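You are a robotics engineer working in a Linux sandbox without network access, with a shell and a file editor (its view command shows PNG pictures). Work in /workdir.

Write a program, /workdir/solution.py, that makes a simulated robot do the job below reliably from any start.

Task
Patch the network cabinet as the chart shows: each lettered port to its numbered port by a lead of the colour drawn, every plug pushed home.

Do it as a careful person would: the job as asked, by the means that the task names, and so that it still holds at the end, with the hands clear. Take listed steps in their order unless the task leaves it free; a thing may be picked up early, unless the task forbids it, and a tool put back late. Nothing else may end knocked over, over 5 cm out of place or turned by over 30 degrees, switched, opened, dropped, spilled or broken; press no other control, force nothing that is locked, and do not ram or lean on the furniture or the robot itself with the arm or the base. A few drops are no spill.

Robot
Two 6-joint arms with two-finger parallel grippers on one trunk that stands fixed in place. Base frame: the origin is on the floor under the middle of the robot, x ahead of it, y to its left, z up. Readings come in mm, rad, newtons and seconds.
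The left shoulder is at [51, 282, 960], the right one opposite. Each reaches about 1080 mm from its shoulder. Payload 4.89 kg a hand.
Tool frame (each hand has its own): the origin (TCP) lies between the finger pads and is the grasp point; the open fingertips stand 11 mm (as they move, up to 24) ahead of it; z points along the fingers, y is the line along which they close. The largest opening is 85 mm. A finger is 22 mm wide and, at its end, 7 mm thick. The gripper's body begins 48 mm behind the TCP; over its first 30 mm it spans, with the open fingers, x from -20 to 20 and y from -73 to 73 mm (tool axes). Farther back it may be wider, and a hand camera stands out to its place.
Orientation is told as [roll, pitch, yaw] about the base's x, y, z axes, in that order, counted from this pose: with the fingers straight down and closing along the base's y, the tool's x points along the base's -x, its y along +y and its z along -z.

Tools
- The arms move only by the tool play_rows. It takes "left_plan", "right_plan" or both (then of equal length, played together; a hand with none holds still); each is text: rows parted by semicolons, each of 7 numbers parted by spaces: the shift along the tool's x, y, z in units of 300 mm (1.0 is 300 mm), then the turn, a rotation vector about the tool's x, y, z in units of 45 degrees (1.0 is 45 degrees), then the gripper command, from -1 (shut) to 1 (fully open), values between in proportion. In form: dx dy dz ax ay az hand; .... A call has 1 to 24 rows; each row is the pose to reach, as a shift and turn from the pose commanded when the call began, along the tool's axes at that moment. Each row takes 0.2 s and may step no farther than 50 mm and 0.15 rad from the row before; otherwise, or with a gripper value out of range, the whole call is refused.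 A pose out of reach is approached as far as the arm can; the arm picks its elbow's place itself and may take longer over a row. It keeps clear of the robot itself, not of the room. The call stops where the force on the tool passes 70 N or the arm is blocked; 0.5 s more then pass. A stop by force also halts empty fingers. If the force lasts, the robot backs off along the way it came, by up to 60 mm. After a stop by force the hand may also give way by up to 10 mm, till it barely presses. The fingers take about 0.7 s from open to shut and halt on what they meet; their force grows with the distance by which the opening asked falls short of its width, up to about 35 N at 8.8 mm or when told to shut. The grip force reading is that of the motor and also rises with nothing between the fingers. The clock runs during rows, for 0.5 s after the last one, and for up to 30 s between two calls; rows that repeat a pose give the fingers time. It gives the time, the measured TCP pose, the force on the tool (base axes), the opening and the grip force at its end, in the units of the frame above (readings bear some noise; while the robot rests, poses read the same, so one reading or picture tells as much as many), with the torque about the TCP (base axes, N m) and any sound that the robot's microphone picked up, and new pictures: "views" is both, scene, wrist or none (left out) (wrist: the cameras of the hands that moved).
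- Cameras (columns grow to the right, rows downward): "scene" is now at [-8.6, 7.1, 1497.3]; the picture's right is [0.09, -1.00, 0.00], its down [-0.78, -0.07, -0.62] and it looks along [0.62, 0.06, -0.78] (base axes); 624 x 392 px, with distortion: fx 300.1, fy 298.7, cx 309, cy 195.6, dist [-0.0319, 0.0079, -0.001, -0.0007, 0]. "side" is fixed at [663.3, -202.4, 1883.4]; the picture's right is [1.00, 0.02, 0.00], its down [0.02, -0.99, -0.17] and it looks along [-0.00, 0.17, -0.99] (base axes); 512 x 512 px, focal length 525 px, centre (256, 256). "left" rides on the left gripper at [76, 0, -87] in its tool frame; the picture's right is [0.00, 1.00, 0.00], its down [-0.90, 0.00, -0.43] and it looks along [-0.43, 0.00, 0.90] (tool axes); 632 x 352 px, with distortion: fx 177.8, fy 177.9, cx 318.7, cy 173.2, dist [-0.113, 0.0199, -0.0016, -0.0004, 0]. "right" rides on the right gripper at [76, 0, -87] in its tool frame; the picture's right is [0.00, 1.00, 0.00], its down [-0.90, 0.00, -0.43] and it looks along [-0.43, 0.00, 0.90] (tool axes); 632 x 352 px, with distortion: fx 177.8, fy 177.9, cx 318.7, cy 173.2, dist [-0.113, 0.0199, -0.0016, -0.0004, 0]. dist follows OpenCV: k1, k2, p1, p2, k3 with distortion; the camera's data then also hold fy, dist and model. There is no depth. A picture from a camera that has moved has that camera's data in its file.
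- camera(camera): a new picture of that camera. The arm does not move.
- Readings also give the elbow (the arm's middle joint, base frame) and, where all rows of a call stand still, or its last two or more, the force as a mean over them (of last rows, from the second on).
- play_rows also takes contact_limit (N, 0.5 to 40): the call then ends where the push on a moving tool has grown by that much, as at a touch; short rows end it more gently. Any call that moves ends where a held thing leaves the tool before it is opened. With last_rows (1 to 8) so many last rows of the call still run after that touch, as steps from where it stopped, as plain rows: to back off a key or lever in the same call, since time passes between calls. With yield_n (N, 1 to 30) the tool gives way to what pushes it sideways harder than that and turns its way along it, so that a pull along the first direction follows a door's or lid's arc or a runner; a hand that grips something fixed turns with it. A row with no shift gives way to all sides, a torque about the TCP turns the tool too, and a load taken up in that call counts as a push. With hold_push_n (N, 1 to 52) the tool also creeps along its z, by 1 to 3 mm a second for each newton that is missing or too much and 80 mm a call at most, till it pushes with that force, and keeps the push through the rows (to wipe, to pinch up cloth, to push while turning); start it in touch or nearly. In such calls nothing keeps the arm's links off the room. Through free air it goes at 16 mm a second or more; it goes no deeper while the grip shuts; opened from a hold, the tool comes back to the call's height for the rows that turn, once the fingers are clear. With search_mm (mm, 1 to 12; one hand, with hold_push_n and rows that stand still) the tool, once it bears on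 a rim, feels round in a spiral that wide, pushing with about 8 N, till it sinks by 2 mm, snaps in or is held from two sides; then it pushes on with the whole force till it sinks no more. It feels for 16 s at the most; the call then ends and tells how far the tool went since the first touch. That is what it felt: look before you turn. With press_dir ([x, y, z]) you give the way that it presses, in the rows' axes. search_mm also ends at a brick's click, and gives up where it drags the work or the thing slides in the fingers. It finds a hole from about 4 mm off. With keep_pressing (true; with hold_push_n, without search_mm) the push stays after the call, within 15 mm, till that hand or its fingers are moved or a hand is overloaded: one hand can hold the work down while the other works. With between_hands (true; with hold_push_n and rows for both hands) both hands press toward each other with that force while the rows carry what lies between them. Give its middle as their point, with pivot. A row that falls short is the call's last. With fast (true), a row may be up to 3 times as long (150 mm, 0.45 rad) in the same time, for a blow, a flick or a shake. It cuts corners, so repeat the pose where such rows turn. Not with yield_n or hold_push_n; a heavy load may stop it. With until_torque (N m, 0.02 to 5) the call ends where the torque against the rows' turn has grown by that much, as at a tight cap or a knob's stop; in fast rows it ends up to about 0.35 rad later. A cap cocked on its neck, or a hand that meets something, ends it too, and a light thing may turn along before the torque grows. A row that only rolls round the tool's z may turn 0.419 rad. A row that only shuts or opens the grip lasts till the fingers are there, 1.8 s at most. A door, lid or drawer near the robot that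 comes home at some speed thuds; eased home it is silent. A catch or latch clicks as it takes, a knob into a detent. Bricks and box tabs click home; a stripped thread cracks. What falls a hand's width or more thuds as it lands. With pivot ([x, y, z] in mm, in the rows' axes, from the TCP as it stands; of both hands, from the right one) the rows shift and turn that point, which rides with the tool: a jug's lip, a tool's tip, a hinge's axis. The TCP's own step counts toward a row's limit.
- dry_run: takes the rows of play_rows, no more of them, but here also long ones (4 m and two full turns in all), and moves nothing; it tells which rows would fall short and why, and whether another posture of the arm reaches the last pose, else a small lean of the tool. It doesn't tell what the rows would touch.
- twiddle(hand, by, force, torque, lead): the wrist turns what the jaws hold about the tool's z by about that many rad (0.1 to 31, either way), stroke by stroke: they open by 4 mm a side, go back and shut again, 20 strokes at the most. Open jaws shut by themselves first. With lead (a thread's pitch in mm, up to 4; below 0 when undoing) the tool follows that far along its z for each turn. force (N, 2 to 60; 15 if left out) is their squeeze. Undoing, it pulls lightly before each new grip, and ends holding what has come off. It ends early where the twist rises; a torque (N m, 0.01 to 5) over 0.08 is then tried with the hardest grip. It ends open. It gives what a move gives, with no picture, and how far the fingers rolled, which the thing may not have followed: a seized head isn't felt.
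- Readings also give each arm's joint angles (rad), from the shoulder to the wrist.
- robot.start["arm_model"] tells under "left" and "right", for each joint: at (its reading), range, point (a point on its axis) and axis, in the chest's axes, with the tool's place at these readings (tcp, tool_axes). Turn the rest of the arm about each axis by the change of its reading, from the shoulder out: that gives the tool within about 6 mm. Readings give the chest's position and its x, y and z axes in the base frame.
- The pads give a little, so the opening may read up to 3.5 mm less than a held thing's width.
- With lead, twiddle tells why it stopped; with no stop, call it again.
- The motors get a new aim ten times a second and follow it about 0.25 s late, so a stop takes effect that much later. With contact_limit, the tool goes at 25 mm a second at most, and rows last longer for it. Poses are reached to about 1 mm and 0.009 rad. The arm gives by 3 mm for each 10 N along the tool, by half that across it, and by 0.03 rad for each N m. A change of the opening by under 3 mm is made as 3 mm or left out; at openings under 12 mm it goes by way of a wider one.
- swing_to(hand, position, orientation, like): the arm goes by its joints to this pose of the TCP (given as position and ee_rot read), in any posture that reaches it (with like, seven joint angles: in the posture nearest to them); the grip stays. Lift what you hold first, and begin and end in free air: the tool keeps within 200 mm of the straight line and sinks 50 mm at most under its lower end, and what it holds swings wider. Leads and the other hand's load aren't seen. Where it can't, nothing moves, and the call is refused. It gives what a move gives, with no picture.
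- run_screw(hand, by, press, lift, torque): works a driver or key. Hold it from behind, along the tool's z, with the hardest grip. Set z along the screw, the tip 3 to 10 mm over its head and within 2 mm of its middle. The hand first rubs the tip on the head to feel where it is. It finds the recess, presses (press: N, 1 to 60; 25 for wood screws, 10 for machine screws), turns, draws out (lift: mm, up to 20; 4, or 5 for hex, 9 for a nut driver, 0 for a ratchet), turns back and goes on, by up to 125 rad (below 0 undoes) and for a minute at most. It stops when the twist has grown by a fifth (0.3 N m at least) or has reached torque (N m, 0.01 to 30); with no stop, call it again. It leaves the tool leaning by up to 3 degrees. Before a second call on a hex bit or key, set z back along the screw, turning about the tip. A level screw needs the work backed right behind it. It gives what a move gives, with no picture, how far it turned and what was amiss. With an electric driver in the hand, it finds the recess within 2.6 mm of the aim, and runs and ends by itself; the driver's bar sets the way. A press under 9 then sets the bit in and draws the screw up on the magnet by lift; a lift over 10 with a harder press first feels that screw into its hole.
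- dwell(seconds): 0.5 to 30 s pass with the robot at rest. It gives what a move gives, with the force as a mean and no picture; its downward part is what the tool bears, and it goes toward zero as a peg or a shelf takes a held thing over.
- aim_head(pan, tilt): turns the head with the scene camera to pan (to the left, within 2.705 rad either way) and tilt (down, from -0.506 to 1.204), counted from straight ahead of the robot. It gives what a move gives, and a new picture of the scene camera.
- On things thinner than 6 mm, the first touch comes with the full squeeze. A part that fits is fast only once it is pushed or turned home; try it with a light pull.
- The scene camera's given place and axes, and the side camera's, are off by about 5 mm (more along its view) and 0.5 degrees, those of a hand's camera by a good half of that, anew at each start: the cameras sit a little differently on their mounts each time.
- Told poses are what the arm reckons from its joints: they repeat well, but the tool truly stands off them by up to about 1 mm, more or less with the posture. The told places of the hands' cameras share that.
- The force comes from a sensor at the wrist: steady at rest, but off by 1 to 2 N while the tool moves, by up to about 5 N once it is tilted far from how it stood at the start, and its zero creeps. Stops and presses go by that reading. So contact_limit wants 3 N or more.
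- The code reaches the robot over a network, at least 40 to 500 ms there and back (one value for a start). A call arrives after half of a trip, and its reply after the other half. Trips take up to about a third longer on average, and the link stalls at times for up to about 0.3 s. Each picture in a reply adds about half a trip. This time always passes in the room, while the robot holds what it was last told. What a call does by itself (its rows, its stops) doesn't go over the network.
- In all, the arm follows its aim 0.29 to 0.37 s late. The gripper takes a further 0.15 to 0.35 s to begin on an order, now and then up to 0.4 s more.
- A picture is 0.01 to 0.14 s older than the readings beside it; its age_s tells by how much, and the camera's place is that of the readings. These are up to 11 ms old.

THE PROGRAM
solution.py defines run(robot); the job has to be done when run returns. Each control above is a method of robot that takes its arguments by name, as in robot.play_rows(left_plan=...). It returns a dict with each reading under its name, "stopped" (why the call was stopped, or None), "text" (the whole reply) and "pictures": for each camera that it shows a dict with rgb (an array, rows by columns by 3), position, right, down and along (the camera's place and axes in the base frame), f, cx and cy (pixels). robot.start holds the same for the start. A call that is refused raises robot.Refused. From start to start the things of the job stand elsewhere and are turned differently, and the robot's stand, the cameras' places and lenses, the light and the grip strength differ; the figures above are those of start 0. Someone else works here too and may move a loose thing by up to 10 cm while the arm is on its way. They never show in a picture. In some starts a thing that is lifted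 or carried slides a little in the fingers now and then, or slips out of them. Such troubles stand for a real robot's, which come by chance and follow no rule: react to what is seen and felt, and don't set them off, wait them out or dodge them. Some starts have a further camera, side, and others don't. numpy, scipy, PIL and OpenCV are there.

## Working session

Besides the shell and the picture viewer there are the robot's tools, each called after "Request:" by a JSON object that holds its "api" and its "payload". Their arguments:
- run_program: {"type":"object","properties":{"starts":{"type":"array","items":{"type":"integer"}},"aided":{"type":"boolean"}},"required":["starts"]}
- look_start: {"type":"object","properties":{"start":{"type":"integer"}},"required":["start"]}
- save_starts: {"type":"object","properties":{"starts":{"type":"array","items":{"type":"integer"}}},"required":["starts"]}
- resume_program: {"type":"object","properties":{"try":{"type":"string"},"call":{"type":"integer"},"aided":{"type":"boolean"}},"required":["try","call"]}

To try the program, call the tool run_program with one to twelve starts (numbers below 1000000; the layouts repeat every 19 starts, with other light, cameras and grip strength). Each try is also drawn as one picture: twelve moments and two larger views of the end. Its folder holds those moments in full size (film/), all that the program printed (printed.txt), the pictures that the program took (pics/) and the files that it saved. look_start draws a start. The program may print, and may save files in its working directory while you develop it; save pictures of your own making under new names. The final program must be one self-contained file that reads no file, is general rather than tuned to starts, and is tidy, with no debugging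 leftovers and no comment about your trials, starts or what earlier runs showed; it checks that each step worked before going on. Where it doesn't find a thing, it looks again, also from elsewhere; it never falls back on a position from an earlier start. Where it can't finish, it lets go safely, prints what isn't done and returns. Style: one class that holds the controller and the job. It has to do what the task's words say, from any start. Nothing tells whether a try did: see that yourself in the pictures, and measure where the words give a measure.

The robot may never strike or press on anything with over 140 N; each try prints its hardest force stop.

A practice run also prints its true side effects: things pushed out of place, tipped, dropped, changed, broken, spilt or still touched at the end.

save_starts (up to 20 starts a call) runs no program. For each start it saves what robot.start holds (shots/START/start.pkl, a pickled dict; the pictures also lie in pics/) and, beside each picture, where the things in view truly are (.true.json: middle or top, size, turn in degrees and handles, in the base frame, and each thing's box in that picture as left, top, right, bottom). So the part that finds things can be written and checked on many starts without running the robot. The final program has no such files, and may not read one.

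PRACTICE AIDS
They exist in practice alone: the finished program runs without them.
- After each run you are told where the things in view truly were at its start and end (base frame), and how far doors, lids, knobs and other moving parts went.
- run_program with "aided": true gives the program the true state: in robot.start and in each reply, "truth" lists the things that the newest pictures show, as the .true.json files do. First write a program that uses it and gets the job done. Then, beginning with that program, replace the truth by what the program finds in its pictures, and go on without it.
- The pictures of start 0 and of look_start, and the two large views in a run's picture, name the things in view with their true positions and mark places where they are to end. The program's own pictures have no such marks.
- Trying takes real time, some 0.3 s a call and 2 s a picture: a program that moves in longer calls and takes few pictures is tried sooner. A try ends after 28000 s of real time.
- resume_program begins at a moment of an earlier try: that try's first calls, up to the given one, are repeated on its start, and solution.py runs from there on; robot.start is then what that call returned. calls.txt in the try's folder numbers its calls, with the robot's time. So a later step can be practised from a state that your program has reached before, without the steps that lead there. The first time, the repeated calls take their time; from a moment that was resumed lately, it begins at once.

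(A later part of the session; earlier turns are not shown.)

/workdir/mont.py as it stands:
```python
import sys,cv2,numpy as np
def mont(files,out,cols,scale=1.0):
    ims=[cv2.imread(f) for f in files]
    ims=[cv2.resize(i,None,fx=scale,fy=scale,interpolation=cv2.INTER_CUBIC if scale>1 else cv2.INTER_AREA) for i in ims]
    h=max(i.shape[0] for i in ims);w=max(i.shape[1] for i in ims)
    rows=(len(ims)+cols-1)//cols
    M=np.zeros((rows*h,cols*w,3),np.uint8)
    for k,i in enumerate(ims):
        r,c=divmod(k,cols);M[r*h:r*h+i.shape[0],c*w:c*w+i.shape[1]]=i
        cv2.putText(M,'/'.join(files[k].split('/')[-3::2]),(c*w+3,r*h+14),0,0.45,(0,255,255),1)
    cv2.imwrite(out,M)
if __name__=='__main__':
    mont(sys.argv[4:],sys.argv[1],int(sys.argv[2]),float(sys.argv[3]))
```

Request:
{"api": "run_program", "payload": {"starts": [20,21,22,24,26,28,29,30,31,32,33,34]}}

```text
start 20: the program ran to its end; ended at 25 s after 13 calls; force stops 0; side effects: none; picture: runs/006_start20/film.png
truly, at the start (base frame, mm): blue patch lead middle [394.0, -149.0, 745.0]; blue plug middle [493.0, -128.0, 748.0], turned -65.0 degrees; blue plug middle [474.0, -88.0, 748.0], turned -65.0 degrees; yellow patch lead middle [854.0, -40.0, 751.0]; yellow plug middle [766.0, -86.0, 748.0], turned 105.0 degrees; yellow plug middle [755.0, -44.0, 748.0], turned 105.0 degrees; blue patch lead middle [447.0, -73.0, 752.0]; blue plug middle [542.0, -47.0, 748.0], turned -64.0 degrees; blue plug middle [522.0, -8.0, 748.0], turned -64.0 degrees; green patch lead middle [942.0, -60.0, 745.0]; green plug middle [841.0, -60.0, 748.0], turned 77.0 degrees; green plug middle [850.0, -17.0, 748.0], turned 77.0 degrees; red patch lead middle [344.0, -1.0, 745.0]; red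 plug middle [441.0, -29.0, 748.0], turned -93.0 degrees; red plug middle [444.0, 15.0, 748.0], turned -93.0 degrees; yellow patch lead middle [970.0, 54.0, 745.0]
truly, at the end (base frame, mm): blue patch lead middle [394.0, -149.0, 745.0]; blue plug middle [493.0, -128.0, 748.0], turned -65.0 degrees; blue plug middle [474.0, -88.0, 748.0], turned -65.0 degrees; yellow patch lead middle [854.0, -40.0, 751.0]; yellow plug middle [766.0, -86.0, 748.0], turned 105.0 degrees; yellow plug middle [755.0, -44.0, 748.0], turned 105.0 degrees; blue patch lead middle [447.0, -73.0, 752.0]; blue plug middle [542.0, -47.0, 748.0], turned -64.0 degrees; blue plug middle [522.0, -8.0, 748.0], turned -64.0 degrees; green patch lead middle [942.0, -60.0, 745.0]; green plug middle [841.0, -60.0, 748.0], turned 77.0 degrees; green plug middle [850.0, -17.0, 748.0], turned 77.0 degrees; red patch lead middle [344.0, -1.0, 745.0]; red plug middle [441.0, -29.0, 748.0], turned -93.0 degrees; red plug middle [444.0, 15.0, 748.0], turned -93.0 degrees; yellow patch lead middle [970.0, 54.0, 745.0]
True
-110 240 0.0 True; 100 240 0.0 True; 100 -240 0.5 True; -110 -240 0.3 True; -120 0 0.0 True;

start 21: the program ran to its end; ended at 27 s after 13 calls; force stops 0; side effects: none; picture: runs/006_start21/film.png
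truly, at the start (base frame, mm): blue patch lead middle [451.0, -136.0, 745.0]; blue plug middle [546.0, -150.0, 748.0], turned -96.0 degrees; blue plug middle [551.0, -106.0, 748.0], turned -97.0 degrees; yellow patch lead middle [998.0, -187.0, 744.0]; yellow plug middle [906.0, -147.0, 748.0], turned 54.0 degrees; yellow plug middle [932.0, -112.0, 748.0], turned 54.0 degrees; blue patch lead middle [334.0, -121.0, 745.0]; blue plug middle [434.0, -104.0, 748.0], turned -68.0 degrees; blue plug middle [417.0, -63.0, 748.0], turned -68.0 degrees; green patch lead middle [887.0, -79.0, 745.0]; green plug middle [784.0, -99.0, 748.0], turned 71.0 degrees; green plug middle [799.0, -58.0, 748.0], turned 70.0 degrees; red patch lead middle [325.0, -2.0, 745.0]; red plug middle [425.0, -19.0, 748.0], turned -87.0 degrees; red plug middle [423.0, 25.0, 748.0], turned -87.0 degrees; yellow patch lead middle [955.0, 18.0, 745.0]
truly, at the end (base frame, mm): blue patch lead middle [451.0, -136.0, 745.0]; blue plug middle [546.0, -150.0, 748.0], turned -96.0 degrees; blue plug middle [551.0, -106.0, 748.0], turned -97.0 degrees; yellow patch lead middle [998.0, -187.0, 744.0]; yellow plug middle [906.0, -147.0, 748.0], turned 54.0 degrees; yellow plug middle [932.0, -112.0, 748.0], turned 54.0 degrees; blue patch lead middle [334.0, -121.0, 745.0]; blue plug middle [434.0, -104.0, 748.0], turned -68.0 degrees; blue plug middle [417.0, -63.0, 748.0], turned -68.0 degrees; green patch lead middle [887.0, -79.0, 745.0]; green plug middle [784.0, -99.0, 748.0], turned 71.0 degrees; green plug middle [799.0, -58.0, 748.0], turned 70.0 degrees; red patch lead middle [325.0, -2.0, 745.0]; red plug middle [425.0, -19.0, 748.0], turned -87.0 degrees; red plug middle [423.0, 25.0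, 748.0], turned -87.0 degrees; yellow patch lead middle [955.0, 18.0, 745.0]
True
-110 240 0.0 True; 100 240 0.0 True; 100 -240 0.4 True; -110 -240 0.1 True; -120 0 0.0 True;

start 22: the program ran to its end; ended at 25 s after 13 calls; force stops 0; side effects: none; picture: runs/006_start22/film.png
truly, at the start (base frame, mm): blue patch lead middle [448.0, -50.0, 745.0]; blue plug middle [549.0, -45.0, 748.0], turned -75.0 degrees; blue plug middle [537.0, -2.0, 748.0], turned -75.0 degrees; yellow patch lead middle [898.0, -28.0, 745.0]; yellow plug middle [800.0, -52.0, 748.0], turned 91.0 degrees; yellow plug middle [799.0, -8.0, 748.0], turned 91.0 degrees; blue patch lead middle [281.0, 9.0, 745.0]; blue plug middle [381.0, -10.0, 748.0], turned -88.0 degrees; blue plug middle [379.0, 34.0, 748.0], turned -88.0 degrees; green patch lead middle [977.0, -23.0, 746.0]; green plug middle [876.0, -27.0, 748.0], turned 79.0 degrees; green plug middle [883.0, 17.0, 748.0], turned 80.0 degrees; red patch lead middle [336.0, 89.0, 745.0]; red plug middle [435.0, 67.0, 748.0], turned -90.0 degrees; red plug middle [435.0, 111.0, 748.0], turned -90.0 degrees; yellow patch lead middle [964.0, 70.0, 745.0]
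truly, at the end (base frame, mm): blue patch lead middle [448.0, -50.0, 745.0]; blue plug middle [549.0, -45.0, 748.0], turned -75.0 degrees; blue plug middle [537.0, -2.0, 748.0], turned -75.0 degrees; yellow patch lead middle [898.0, -28.0, 745.0]; yellow plug middle [800.0, -52.0, 748.0], turned 91.0 degrees; yellow plug middle [799.0, -8.0, 748.0], turned 91.0 degrees; blue patch lead middle [281.0, 9.0, 745.0]; blue plug middle [381.0, -10.0, 748.0], turned -88.0 degrees; blue plug middle [379.0, 34.0, 748.0], turned -88.0 degrees; green patch lead middle [977.0, -23.0, 746.0]; green plug middle [876.0, -27.0, 748.0], turned 79.0 degrees; green plug middle [883.0, 17.0, 748.0], turned 80.0 degrees; red patch lead middle [336.0, 89.0, 745.0]; red plug middle [435.0, 67.0, 748.0], turned -90.0 degrees; red plug middle [435.0, 111.0, 748.0], turned -90.0 degrees; yellow patch lead middle [964.0, 70.0, 745.0]
True
-110 240 0.0 True; 100 240 0.0 True; 100 -240 0.5 True; -110 -240 0.4 True; -120 0 0.0 True;

start 24: the program ran to its end; ended at 25 s after 13 calls; force stops 0; side effects: none; picture: runs/006_start24/film.png
truly, at the start (base frame, mm): blue patch lead middle [424.0, -8.0, 745.0]; blue plug middle [485.0, -89.0, 748.0], turned -130.0 degrees; blue plug middle [514.0, -55.0, 748.0], turned -130.0 degrees; yellow patch lead middle [843.0, -316.0, 745.0]; yellow plug middle [746.0, -287.0, 748.0], turned 61.0 degrees; yellow plug middle [768.0, -248.0, 748.0], turned 60.0 degrees; blue patch lead middle [407.0, 165.0, 746.0]; blue plug middle [407.0, 67.0, 748.0], turned -162.0 degrees; blue plug middle [472.0, 78.0, 748.0], turned -153.0 degrees; green patch lead middle [920.0, -257.0, 745.0]; green plug middle [822.0, -231.0,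 748.0], turned 62.0 degrees; green plug middle [843.0, -192.0, 748.0], turned 62.0 degrees; red patch lead middle [442.0, 176.0, 746.0]; red plug middle [519.0, 102.0, 748.0], turned -125.0 degrees; red plug middle [530.0, 143.0, 748.0], turned -127.0 degrees; yellow patch lead middle [939.0, -193.0, 745.0]
truly, at the end (base frame, mm): blue patch lead middle [424.0, -8.0, 745.0]; blue plug middle [485.0, -89.0, 748.0], turned -130.0 degrees; blue plug middle [514.0, -55.0, 748.0], turned -130.0 degrees; yellow patch lead middle [843.0, -316.0, 745.0]; yellow plug middle [746.0, -287.0, 748.0], turned 61.0 degrees; yellow plug middle [768.0, -248.0, 748.0], turned 60.0 degrees; blue patch lead middle [407.0, 165.0, 746.0]; blue plug middle [407.0, 67.0, 748.0], turned -162.0 degrees; blue plug middle [472.0, 78.0, 748.0], turned -153.0 degrees; green patch lead middle [920.0, -257.0, 745.0]; green plug middle [822.0, -231.0, 748.0], turned 62.0 degrees; green plug middle [843.0, -192.0, 748.0], turned 62.0 degrees; red patch lead middle [442.0, 176.0, 746.0]; red plug middle [519.0, 102.0, 748.0], turned -125.0 degrees; red plug middle [530.0, 143.0, 748.0], turned -127.0 degrees; yellow patch lead middle [939.0, -193.0, 745.0]
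True
-110 240 0.0 True; 100 240 0.0 True; 100 -240 0.2 True; -110 -240 0.0 True; -120 0 0.0 True;

start 26: the program ran to its end; ended at 25 s after 13 calls; force stops 0; side effects: none; picture: runs/006_start26/film.png
truly, at the start (base frame, mm): blue patch lead middle [416.0, -12.0, 745.0]; blue plug middle [487.0, -85.0, 748.0], turned -123.0 degrees; blue plug middle [511.0, -48.0, 748.0], turned -123.0 degrees; yellow patch lead middle [828.0, -336.0, 745.0]; yellow plug middle [742.0, -284.0, 748.0], turned 46.0 degrees; yellow plug middle [772.0, -252.0, 748.0], turned 46.0 degrees; blue patch lead middle [435.0, 115.0, 745.0]; blue plug middle [466.0, 18.0, 748.0], turned -149.0 degrees; blue plug middle [504.0, 40.0, 748.0], turned -150.0 degrees; green patch lead middle [893.0, -302.0, 745.0]; green plug middle [817.0, -236.0, 748.0], turned 37.0 degrees; green plug middle [852.0, -210.0, 748.0], turned 37.0 degrees; red patch lead middle [474.0, 223.0, 745.0]; red plug middle [491.0, 124.0, 748.0], turned -157.0 degrees; red plug middle [532.0, 141.0, 748.0], turned -158.0 degrees; yellow patch lead middle [852.0, -164.0, 748.0]
truly, at the end (base frame, mm): blue patch lead middle [416.0, -12.0, 745.0]; blue plug middle [487.0, -85.0, 748.0], turned -123.0 degrees; blue plug middle [511.0, -48.0, 748.0], turned -123.0 degrees; yellow patch lead middle [828.0, -336.0, 745.0]; yellow plug middle [742.0, -284.0, 748.0], turned 46.0 degrees; yellow plug middle [772.0, -252.0, 748.0], turned 46.0 degrees; blue patch lead middle [435.0, 115.0, 745.0]; blue plug middle [466.0, 18.0, 748.0], turned -149.0 degrees; blue plug middle [504.0, 40.0, 748.0], turned -150.0 degrees; green patch lead middle [893.0, -302.0, 745.0]; green plug middle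 [817.0, -236.0, 748.0], turned 37.0 degrees; green plug middle [852.0, -210.0, 748.0], turned 37.0 degrees; red patch lead middle [474.0, 223.0, 745.0]; red plug middle [491.0, 124.0, 748.0], turned -157.0 degrees; red plug middle [532.0, 141.0, 748.0], turned -158.0 degrees; yellow patch lead middle [852.0, -164.0, 748.0]
True
-110 240 0.0 True; 100 240 0.0 True; 100 -240 0.4 True; -110 -240 0.0 True; -120 0 0.0 True;

start 28: the program ran to its end; ended at 26 s after 13 calls; force stops 0; side effects: none; picture: runs/006_start28/film.png
truly, at the start (base frame, mm): blue patch lead middle [468.0, -98.0, 745.0]; blue plug middle [560.0, -80.0, 748.0], turned -78.0 degrees; blue plug middle [551.0, -37.0, 748.0], turned -78.0 degrees; yellow patch lead middle [953.0, 3.0, 746.0]; yellow plug middle [866.0, -61.0, 748.0], turned 116.0 degrees; yellow plug middle [861.0, -13.0, 748.0], turned 119.0 degrees; blue patch lead middle [385.0, -41.0, 745.0]; blue plug middle [485.0, -53.0, 748.0], turned -84.0 degrees; blue plug middle [481.0, -9.0, 748.0], turned -84.0 degrees; green patch lead middle [980.0, 70.0, 745.0]; green plug middle [895.0, 27.0, 748.0], turned 98.0 degrees; green plug middle [874.0, 64.0, 748.0], turned 105.0 degrees; red patch lead middle [308.0, 16.0, 745.0]; red plug middle [408.0, 30.0, 748.0], turned -69.0 degrees; red plug middle [392.0, 72.0, 748.0], turned -69.0 degrees; yellow patch lead middle [965.0, 131.0, 745.0]
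truly, at the end (base frame, mm): blue patch lead middle [468.0, -98.0, 745.0]; blue plug middle [560.0, -80.0, 748.0], turned -78.0 degrees; blue plug middle [551.0, -37.0, 748.0], turned -78.0 degrees; yellow patch lead middle [953.0, 3.0, 746.0]; yellow plug middle [866.0, -61.0, 748.0], turned 116.0 degrees; yellow plug middle [861.0, -13.0, 748.0], turned 119.0 degrees; blue patch lead middle [385.0, -41.0, 745.0]; blue plug middle [485.0, -53.0, 748.0], turned -84.0 degrees; blue plug middle [481.0, -9.0, 748.0], turned -84.0 degrees; green patch lead middle [980.0, 70.0, 745.0]; green plug middle [895.0, 27.0, 748.0], turned 98.0 degrees; green plug middle [874.0, 64.0, 748.0], turned 105.0 degrees; red patch lead middle [308.0, 16.0, 745.0]; red plug middle [408.0, 30.0, 748.0], turned -69.0 degrees; red plug middle [392.0, 72.0, 748.0], turned -69.0 degrees; yellow patch lead middle [965.0, 131.0, 745.0]
False
-110 240 0.0 True; 100 240 0.0 True; 100 -240 0.5 True; -110 -240 0.4 True; -120 0 0.0 True;

start 29: the program ran to its end; ended at 30 s after 13 calls; force stops 0; side effects: none; picture: runs/006_start29/film.png
truly, at the start (base frame, mm): blue patch lead middle [311.0, 77.0, 745.0]; blue plug middle [360.0, -12.0, 748.0], turned -140.0 degrees; blue plug middle [392.0, 17.0, 748.0], turned -136.0 degrees; yellow patch lead middle [774.0, -304.0, 745.0]; yellow plug middle [679.0, -284.0, 748.0], turned 73.0 degrees; yellow plug middle [692.0, -242.0, 748.0], turned 73.0 degrees; blue patch lead middle [375.0, 108.0, 745.0]; blue plug middle [440.0, 27.0, 748.0], turned -130.0 degrees; blue plug middle [463.0, 65.0, 748.0], turned -129.0 degrees; green patch lead middle [888.0, -314.0, 745.0]; green plug middle [794.0, -276.0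, 748.0], turned 55.0 degrees; green plug middle [819.0, -240.0, 748.0], turned 55.0 degrees; red patch lead middle [420.0, 181.0, 745.0]; red plug middle [486.0, 105.0, 748.0], turned -126.0 degrees; red plug middle [513.0, 140.0, 748.0], turned -126.0 degrees; yellow patch lead middle [941.0, -256.0, 745.0]
truly, at the end (base frame, mm): blue patch lead middle [311.0, 77.0, 745.0]; blue plug middle [360.0, -12.0, 748.0], turned -140.0 degrees; blue plug middle [392.0, 17.0, 748.0], turned -136.0 degrees; yellow patch lead middle [774.0, -304.0, 745.0]; yellow plug middle [679.0, -284.0, 748.0], turned 73.0 degrees; yellow plug middle [692.0, -242.0, 748.0], turned 73.0 degrees; blue patch lead middle [375.0, 108.0, 745.0]; blue plug middle [440.0, 27.0, 748.0], turned -130.0 degrees; blue plug middle [463.0, 65.0, 748.0], turned -129.0 degrees; green patch lead middle [888.0, -314.0, 745.0]; green plug middle [794.0, -276.0, 748.0], turned 55.0 degrees; green plug middle [819.0, -240.0, 748.0], turned 55.0 degrees; red patch lead middle [420.0, 181.0, 745.0]; red plug middle [486.0, 105.0, 748.0], turned -126.0 degrees; red plug middle [513.0, 140.0, 748.0], turned -126.0 degrees; yellow patch lead middle [941.0, -256.0, 745.0]
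True
-110 240 0.0 True; 100 240 0.0 True; 100 -240 0.3 True; -110 -240 0.1 True; -120 0 0.0 True;

start 30: the program ran to its end; ended at 28 s after 13 calls; force stops 0; side effects: none; picture: runs/006_start30/film.png
truly, at the start (base frame, mm): blue patch lead middle [389.0, -125.0, 745.0]; blue plug middle [484.0, -156.0, 748.0], turned -99.0 degrees; blue plug middle [491.0, -112.0, 748.0], turned -99.0 degrees; yellow patch lead middle [916.0, -192.0, 745.0]; yellow plug middle [816.0, -193.0, 748.0], turned 78.0 degrees; yellow plug middle [825.0, -150.0, 748.0], turned 78.0 degrees; blue patch lead middle [272.0, -51.0, 745.0]; blue plug middle [366.0, -90.0, 748.0], turned -99.0 degrees; blue plug middle [373.0, -46.0, 748.0], turned -99.0 degrees; green patch lead middle [944.0, -100.0, 745.0]; green plug middle [844.0, -117.0, 748.0], turned 87.0 degrees; green plug middle [846.0, -73.0, 748.0], turned 87.0 degrees; red patch lead middle [288.0, 13.0, 745.0]; red plug middle [386.0, -13.0, 748.0], turned -92.0 degrees; red plug middle [387.0, 31.0, 748.0], turned -92.0 degrees; yellow patch lead middle [982.0, -24.0, 745.0]
truly, at the end (base frame, mm): blue patch lead middle [389.0, -125.0, 745.0]; blue plug middle [484.0, -156.0, 748.0], turned -99.0 degrees; blue plug middle [491.0, -112.0, 748.0], turned -99.0 degrees; yellow patch lead middle [916.0, -192.0, 745.0]; yellow plug middle [816.0, -193.0, 748.0], turned 78.0 degrees; yellow plug middle [825.0, -150.0, 748.0], turned 78.0 degrees; blue patch lead middle [272.0, -51.0, 745.0]; blue plug middle [366.0, -90.0, 748.0], turned -99.0 degrees; blue plug middle [373.0, -46.0, 748.0], turned -99.0 degrees; green patch lead middle [944.0, -100.0, 745.0]; green plug middle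 [844.0, -117.0, 748.0], turned 87.0 degrees; green plug middle [846.0, -73.0, 748.0], turned 87.0 degrees; red patch lead middle [288.0, 13.0, 745.0]; red plug middle [386.0, -13.0, 748.0], turned -92.0 degrees; red plug middle [387.0, 31.0, 748.0], turned -92.0 degrees; yellow patch lead middle [982.0, -24.0, 745.0]
True
-110 240 0.0 True; 100 240 0.0 True; 100 -240 0.3 True; -110 -240 0.1 True; -120 0 0.0 True;

start 31: the program ran to its end; ended at 29 s after 13 calls; force stops 0; side effects: none; picture: runs/006_start31/film.png
truly, at the start (base frame, mm): blue patch lead middle [433.0, -24.0, 745.0]; blue plug middle [505.0, -95.0, 748.0], turned -122.0 degrees; blue plug middle [529.0, -58.0, 748.0], turned -122.0 degrees; yellow patch lead middle [787.0, -283.0, 745.0]; yellow plug middle [708.0, -222.0, 748.0], turned 42.0 degrees; yellow plug middle [741.0, -192.0, 748.0], turned 42.0 degrees; blue patch lead middle [526.0, 72.0, 751.0]; blue plug middle [565.0, -19.0, 748.0], turned -145.0 degrees; blue plug middle [602.0, 6.0, 748.0], turned -145.0 degrees; green patch lead middle [897.0, -326.0, 745.0]; green plug middle [817.0, -264.0, 748.0], turned 40.0 degrees; green plug middle [851.0, -236.0, 748.0], turned 40.0 degrees; red patch lead middle [417.0, 150.0, 745.0]; red plug middle [490.0, 80.0, 748.0], turned -121.0 degrees; red plug middle [513.0, 118.0, 748.0], turned -121.0 degrees; yellow patch lead middle [973.0, -253.0, 747.0]
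truly, at the end (base frame, mm): blue patch lead middle [433.0, -24.0, 745.0]; blue plug middle [505.0, -95.0, 748.0], turned -122.0 degrees; blue plug middle [529.0, -58.0, 748.0], turned -122.0 degrees; yellow patch lead middle [787.0, -283.0, 745.0]; yellow plug middle [708.0, -222.0, 748.0], turned 42.0 degrees; yellow plug middle [741.0, -192.0, 748.0], turned 42.0 degrees; blue patch lead middle [526.0, 72.0, 751.0]; blue plug middle [565.0, -19.0, 748.0], turned -145.0 degrees; blue plug middle [602.0, 6.0, 748.0], turned -145.0 degrees; green patch lead middle [897.0, -326.0, 745.0]; green plug middle [817.0, -264.0, 748.0], turned 40.0 degrees; green plug middle [851.0, -236.0, 748.0], turned 40.0 degrees; red patch lead middle [417.0, 150.0, 745.0]; red plug middle [490.0, 80.0, 748.0], turned -121.0 degrees; red plug middle [513.0, 118.0, 748.0], turned -121.0 degrees; yellow patch lead middle [973.0, -253.0, 747.0]
True
-110 240 0.0 True; 100 240 0.0 True; 100 -240 0.3 True; -110 -240 0.0 True; -120 0 0.0 True;

start 32: the program ran to its end; ended at 28 s after 13 calls; force stops 0; side effects: none; picture: runs/006_start32/film.png
truly, at the start (base frame, mm): blue patch lead middle [460.0, -164.0, 745.0]; blue plug middle [557.0, -132.0, 748.0], turned -59.0 degrees; blue plug middle [534.0, -94.0, 748.0], turned -59.0 degrees; yellow patch lead middle [866.0, -68.0, 746.0]; yellow plug middle [788.0, -112.0, 748.0], turned 126.0 degrees; yellow plug middle [762.0, -77.0, 748.0], turned 126.0 degrees; blue patch lead middle [359.0, -142.0, 745.0]; blue plug middle [459.0, -159.0, 748.0], turned -87.0 degrees; blue plug middle [457.0, -115.0, 748.0], turned -87.0 degrees; green patch lead middle [958.0, -67.0, 745.0]; green plug middle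 [858.0, -79.0, 748.0], turned 84.0 degrees; green plug middle [862.0, -35.0, 748.0], turned 84.0 degrees; red patch lead middle [347.0, -7.0, 745.0]; red plug middle [447.0, -22.0, 748.0], turned -86.0 degrees; red plug middle [444.0, 22.0, 748.0], turned -86.0 degrees; yellow patch lead middle [974.0, 64.0, 745.0]
truly, at the end (base frame, mm): blue patch lead middle [460.0, -164.0, 745.0]; blue plug middle [557.0, -132.0, 748.0], turned -59.0 degrees; blue plug middle [534.0, -94.0, 748.0], turned -59.0 degrees; yellow patch lead middle [866.0, -68.0, 746.0]; yellow plug middle [788.0, -112.0, 748.0], turned 126.0 degrees; yellow plug middle [762.0, -77.0, 748.0], turned 126.0 degrees; blue patch lead middle [359.0, -142.0, 745.0]; blue plug middle [459.0, -159.0, 748.0], turned -87.0 degrees; blue plug middle [457.0, -115.0, 748.0], turned -87.0 degrees; green patch lead middle [958.0, -67.0, 745.0]; green plug middle [858.0, -79.0, 748.0], turned 84.0 degrees; green plug middle [862.0, -35.0, 748.0], turned 84.0 degrees; red patch lead middle [347.0, -7.0, 745.0]; red plug middle [447.0, -22.0, 748.0], turned -86.0 degrees; red plug middle [444.0, 22.0, 748.0], turned -86.0 degrees; yellow patch lead middle [974.0, 64.0, 745.0]
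True
-110 240 0.0 True; 100 240 0.0 True; 100 -240 0.3 True; -110 -240 0.2 True; -120 0 0.0 True;

start 33: the program ran to its end; ended at 27 s after 13 calls; force stops 0; side effects: none; picture: runs/006_start33/film.png
truly, at the start (base frame, mm): blue patch lead middle [467.0, -89.0, 745.0]; blue plug middle [558.0, -132.0, 748.0], turned -102.0 degrees; blue plug middle [568.0, -89.0, 748.0], turned -102.0 degrees; yellow patch lead middle [783.0, -310.0, 745.0]; yellow plug middle [711.0, -245.0, 748.0], turned 45.0 degrees; yellow plug middle [743.0, -214.0, 748.0], turned 45.0 degrees; blue patch lead middle [445.0, 78.0, 745.0]; blue plug middle [519.0, 8.0, 748.0], turned -120.0 degrees; blue plug middle [541.0, 46.0, 748.0], turned -120.0 degrees; green patch lead middle [913.0, -302.0, 745.0]; green plug middle [813.0, -285.0, 748.0], turned 68.0 degrees; green plug middle [830.0, -244.0, 748.0], turned 68.0 degrees; red patch lead middle [491.0, 172.0, 745.0]; red plug middle [548.0, 88.0, 748.0], turned -133.0 degrees; red plug middle [578.0, 120.0, 748.0], turned -133.0 degrees; yellow patch lead middle [994.0, -281.0, 745.0]
truly, at the end (base frame, mm): blue patch lead middle [467.0, -89.0, 745.0]; blue plug middle [558.0, -132.0, 748.0], turned -102.0 degrees; blue plug middle [568.0, -89.0, 748.0], turned -102.0 degrees; yellow patch lead middle [783.0, -310.0, 745.0]; yellow plug middle [711.0, -245.0, 748.0], turned 45.0 degrees; yellow plug middle [743.0, -214.0, 748.0], turned 45.0 degrees; blue patch lead middle [445.0, 78.0, 745.0]; blue plug middle [519.0, 8.0, 748.0], turned -120.0 degrees; blue plug middle [541.0, 46.0, 748.0], turned -120.0 degrees; green patch lead middle [913.0, -302.0, 745.0]; green plug middle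 [813.0, -285.0, 748.0], turned 68.0 degrees; green plug middle [830.0, -244.0, 748.0], turned 68.0 degrees; red patch lead middle [491.0, 172.0, 745.0]; red plug middle [548.0, 88.0, 748.0], turned -133.0 degrees; red plug middle [578.0, 120.0, 748.0], turned -133.0 degrees; yellow patch lead middle [994.0, -281.0, 745.0]
True
-110 240 0.0 True; 100 240 0.0 True; 100 -240 0.2 True; -110 -240 0.0 True; -120 0 0.0 True;

start 34: the program ran to its end; ended at 29 s after 13 calls; force stops 0; side effects: none; picture: runs/006_start34/film.png
truly, at the start (base frame, mm): blue patch lead middle [451.0, -152.0, 745.0]; blue plug middle [552.0, -160.0, 748.0], turned -82.0 degrees; blue plug middle [545.0, -117.0, 748.0], turned -82.0 degrees; yellow patch lead middle [970.0, -168.0, 745.0]; yellow plug middle [869.0, -170.0, 748.0], turned 79.0 degrees; yellow plug middle [878.0, -127.0, 748.0], turned 79.0 degrees; blue patch lead middle [313.0, -113.0, 745.0]; blue plug middle [414.0, -119.0, 748.0], turned -82.0 degrees; blue plug middle [407.0, -75.0, 748.0], turned -80.0 degrees; green patch lead middle [799.0, -10.0, 745.0]; green plug middle [738.0, -91.0, 748.0], turned 131.0 degrees; green plug middle [709.0, -58.0, 748.0], turned 131.0 degrees; red patch lead middle [327.0, -39.0, 745.0]; red plug middle [429.0, -31.0, 748.0], turned -72.0 degrees; red plug middle [414.0, 11.0, 748.0], turned -73.0 degrees; yellow patch lead middle [982.0, 33.0, 745.0]
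truly, at the end (base frame, mm): blue patch lead middle [451.0, -152.0, 745.0]; blue plug middle [552.0, -160.0, 748.0], turned -82.0 degrees; blue plug middle [545.0, -117.0, 748.0], turned -82.0 degrees; yellow patch lead middle [970.0, -168.0, 745.0]; yellow plug middle [869.0, -170.0, 748.0], turned 79.0 degrees; yellow plug middle [878.0, -127.0, 748.0], turned 79.0 degrees; blue patch lead middle [313.0, -113.0, 745.0]; blue plug middle [414.0, -119.0, 748.0], turned -82.0 degrees; blue plug middle [407.0, -75.0, 748.0], turned -80.0 degrees; green patch lead middle [799.0, -10.0, 745.0]; green plug middle [738.0, -91.0, 748.0], turned 131.0 degrees; green plug middle [709.0, -58.0, 748.0], turned 131.0 degrees; red patch lead middle [327.0, -39.0, 745.0]; red plug middle [429.0, -31.0, 748.0], turned -72.0 degrees; red plug middle [414.0, 11.0, 748.0], turned -73.0 degrees; yellow patch lead middle [982.0, 33.0, 745.0]
True
-110 240 0.0 True; 100 240 0.0 True; 100 -240 0.4 True; -110 -240 0.1 True; -120 0 0.0 True;
```

```bash
cd /workdir; ls runs/006_start28/pics/*.png | xargs -n1 basename | tr '\n' ' '; python3 mont.py v/a.png 3 1 $(ls runs/006_start28/pics/*.png | grep -v 000_)
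```

```text
000_left.png 000_right.png 000_scene.png 000_side.png 002_scene.png 003_right.png 004_right.png 005_right.png 007_right.png 008_right.png 011_right.png 012_right.png 013_right.png 014_right.png 016_right.png 
```

View /workdir/v/a.png

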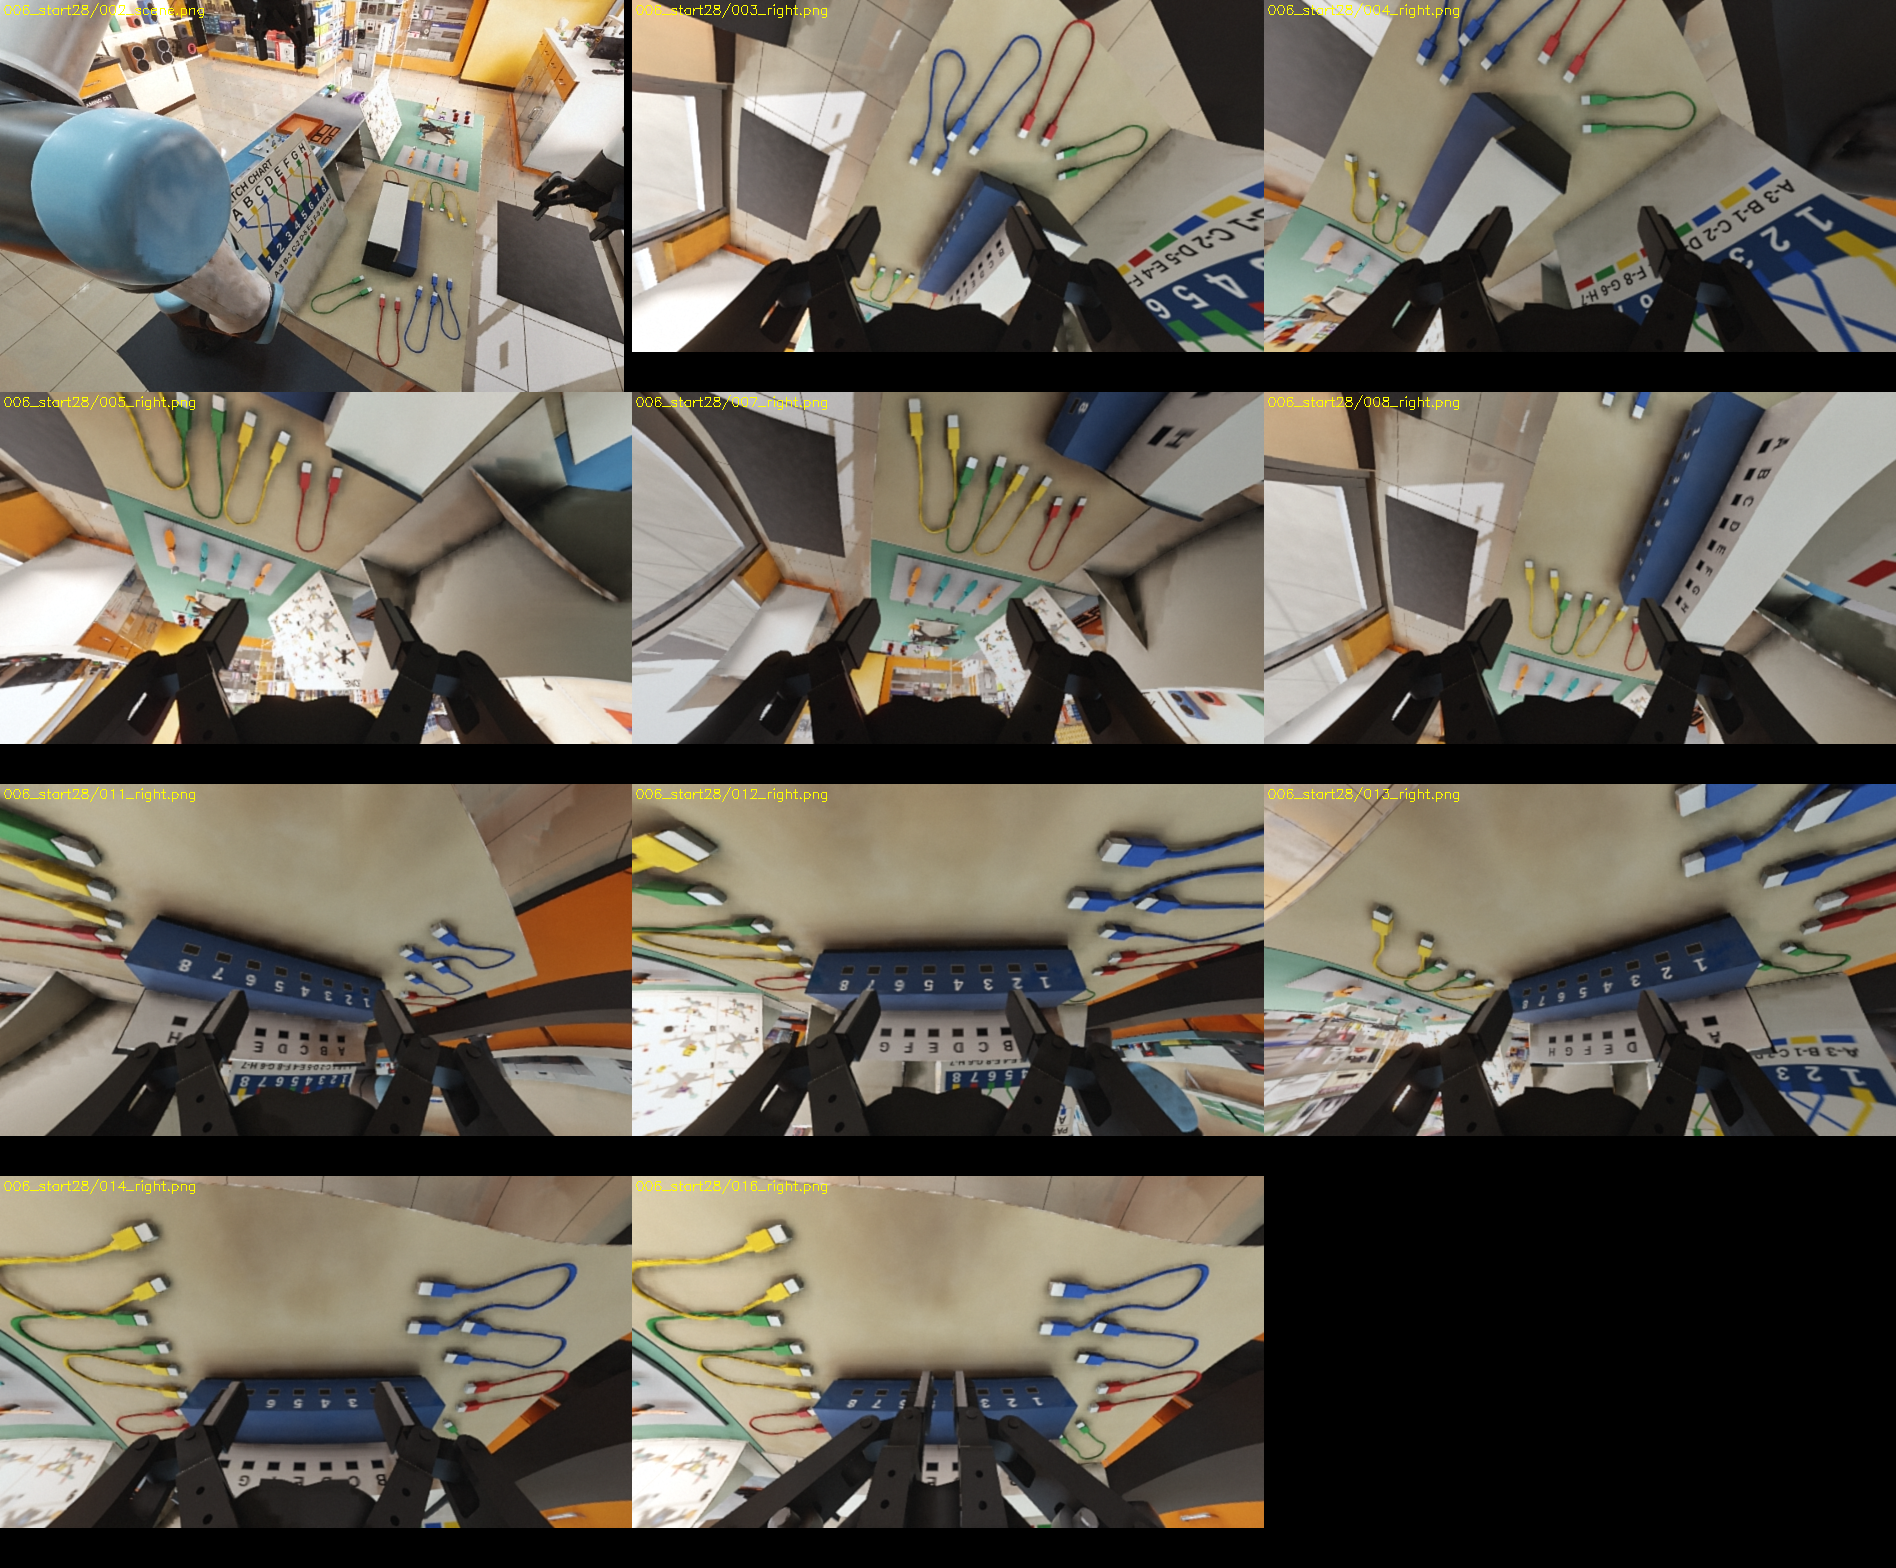

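```bash
cd /workdir && cat build.sh && ls src runs | head -80 && cat src/p0_head.py src/p1_geom.py
```

```text
#!/bin/bash
cd /workdir; cat src/p[0-8]*.py > vis.py; cat src/p*.py > final.py
runs:
002_start0
003_start0
004_start0
005_start0
005_start19
005_start38
006_start20
006_start21
006_start22
006_start24
006_start26
006_start28
006_start29
006_start30
006_start31
006_start32
006_start33
006_start34

src:
p0_head.py
p1_geom.py
p2_chart.py
p3_cab.py
p6_arm.py
p9_job.py
"""Patch a network cabinet as its chart shows.

The head camera reads the chart.  The right hand's camera finds the cabinet, its ports and the
leads, and the right hand plugs the leads in one by one, lower port first.  Lengths are in mm.
"""
from itertools import combinations, permutations
from types import SimpleNamespace

import cv2
import numpy as np
from scipy import ndimage
from scipy.optimize import least_squares, linear_sum_assignment
from scipy.spatial.transform import Rotation

COLOURS = ("red", "green", "blue", "yellow")
RED, GREEN, BLUE, YELLOW = range(4)
TINT_RAMPS = ((0.22, 0.52), (0.12, 0.38), (0.08, 0.38), (0.30, 0.54))
LETTERS = "ABCDEFGH"
UP = np.array([0.0, 0.0, 1.0])
TOOL_DOWN = np.diag([-1.0, 1.0, -1.0])
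ELBOW = 3
RIGHT_BASE = np.array([60.0, -420.0, 960.0])
CAMERA_SEAT = np.array([76.0, 0.0, -87.0])
USUAL_BENCH_HEIGHT = 745.0      # only seeds the search; the bench is then measured

# The cabinet's frame: origin on the bench under the middle of the lower face, x into the
# cabinet, y along the rows toward port 1, z up.  Ports 0-7 are numbered, 8-15 lettered.
PITCH = 30.0
PORTS = np.array([[back, (3.5 - column) * PITCH, height]
                  for back, height in ((0.0, 35.0), (65.0, 90.0)) for column in range(8)])
SWITCH_BOX = np.array([[0.0, -150.0, 0.0], [65.0, 150.0, 63.0]])
PANEL_BOX = np.array([[65.0, -155.0, 0.0], [160.0, 155.0, 123.0]])

# A plug's frame: origin in the middle of its coloured boot, x toward its pale nose, z up.
BOOT = np.array([[-12.0, -7.0, -6.0], [12.0, 7.0, 6.0]])
NOSE = np.array([[12.0, -5.8, -4.0], [26.5, 5.8, 4.0]])
RELIEF = np.array([[-22.0, -3.0, -3.0], [-12.0, 3.0, 3.0]])

# Where the chart's lines bend, from the letters' patches (0) to the legend's swatches (1).
LINE_TOP, LINE_FOOT = 0.085, 0.455


# ---------------------------------------------------------------- geometry and pictures

def turn(axis, angle):
    return Rotation.from_euler(axis, angle).as_matrix()


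def wrap(angle):
    return (angle + np.pi) % (2 * np.pi) - np.pi


def heading_of(vector):
    return np.arctan2(vector[1], vector[0])


def ramp(value, low, high):
    return np.clip((value - low) / (high - low), 0.0, 1.0)


def grid(xs, ys, zs):
    return np.array(np.meshgrid(xs, ys, zs, indexing="ij"), float).reshape(3, -1).T


def corners(box):
    return grid(*box.T)


def tool_axes(heading, lean=0.0):
    """Fingers down, the camera looking along the heading, fingertips leaning that way."""
    return turn("z", heading) @ turn("y", -lean) @ TOOL_DOWN


def make_view(picture, mount=np.zeros(6)):
    """A picture with its camera model and soft colour masks; mount corrects the camera's seat."""
    u, _, vt = np.linalg.svd(np.array([picture[k] for k in ("right", "down", "along")], float))
    rgb = np.asarray(picture["rgb"], np.float32)
    r, g, b = np.moveaxis(rgb, 2, 0)
    level = rgb.max(2) + 10
    tints = np.array([r - np.maximum(g, b) - 0.5 * np.maximum(g - b, 0), g - np.maximum(r, b),
                      b - np.maximum(r, g), np.minimum(r, g) - b]) / level
    masks = np.array([ramp(tint, *limits) for tint, limits in zip(tints, TINT_RAMPS)])
    view = SimpleNamespace(
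        told=(np.array(picture["position"], float), u @ vt), rgb=rgb, tints=tints, masks=masks,
        K=np.array([[picture["f"], 0, picture["cx"]],
                    [0, picture.get("fy", picture["f"]), picture["cy"]], [0, 0, 1.0]]),
        dist=np.array(picture.get("dist", np.zeros(5)), float))
    return seated(view, mount)


def seated(view, mount):
    """The view with its camera shifted and turned by mount, in the camera's own axes."""
    position, axes = view.told
    view.position = position + mount[:3] @ axes
    view.axes = Rotation.from_rotvec(mount[3:]).as_matrix() @ axes
    return view


def project(view, points):
    local = (np.asarray(points, float) - view.position) @ view.axes.T
    depth = np.maximum(local[..., 2], 1e-3)
    x, y = np.clip(local[..., 0] / depth, -4, 4), np.clip(local[..., 1] / depth, -4, 4)
    k1, k2, p1, p2, k3 = view.dist
    r2 = x * x + y * y
    gain = np.maximum(1 + r2 * (k1 + r2 * (k2 + r2 * k3)), 0.5)
    column = x * gain + 2 * p1 * x * y + p2 * (r2 + 2 * x * x)
    row = y * gain + p1 * (r2 + 2 * y * y) + 2 * p2 * x * y
    return np.stack([column, row], -1) * np.diag(view.K)[:2] + view.K[:2, 2]


def on_level(view, pixels, height):
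    """Where the rays through the pixels meet a horizontal plane."""
    flat = cv2.undistortPointsIter(np.asarray(pixels, float).reshape(-1, 1, 2), view.K, view.dist,
                                   None, None, (cv2.TERM_CRITERIA_COUNT, 30, 0)).reshape(-1, 2)
    rays = np.c_[flat, np.ones(len(flat))] @ view.axes
    return view.position + rays * ((height - view.position[2]) / np.minimum(rays[:, 2:], -1e-3))


def sample(image, pixels, outside=0.0):
    return ndimage.map_coordinates(image, [pixels[..., 1], pixels[..., 0]], order=1, cval=outside)


def peaks(image, size, least):
    """Pixels (column, row) of the local maxima, the highest first."""
    rows, columns = np.nonzero((image >= ndimage.maximum_filter(image, size)) & (image > least))
    order = np.argsort(-image[rows, columns])
    return np.c_[columns, rows][order].astype(float)


def placed(points, origins, headings):
    """The points of a level model at each origin and heading: origins x headings x points x 3."""
    return origins[:, None, None] + np.einsum("hij,pj->hpi", turn("z", headings[:, None]), points)
```

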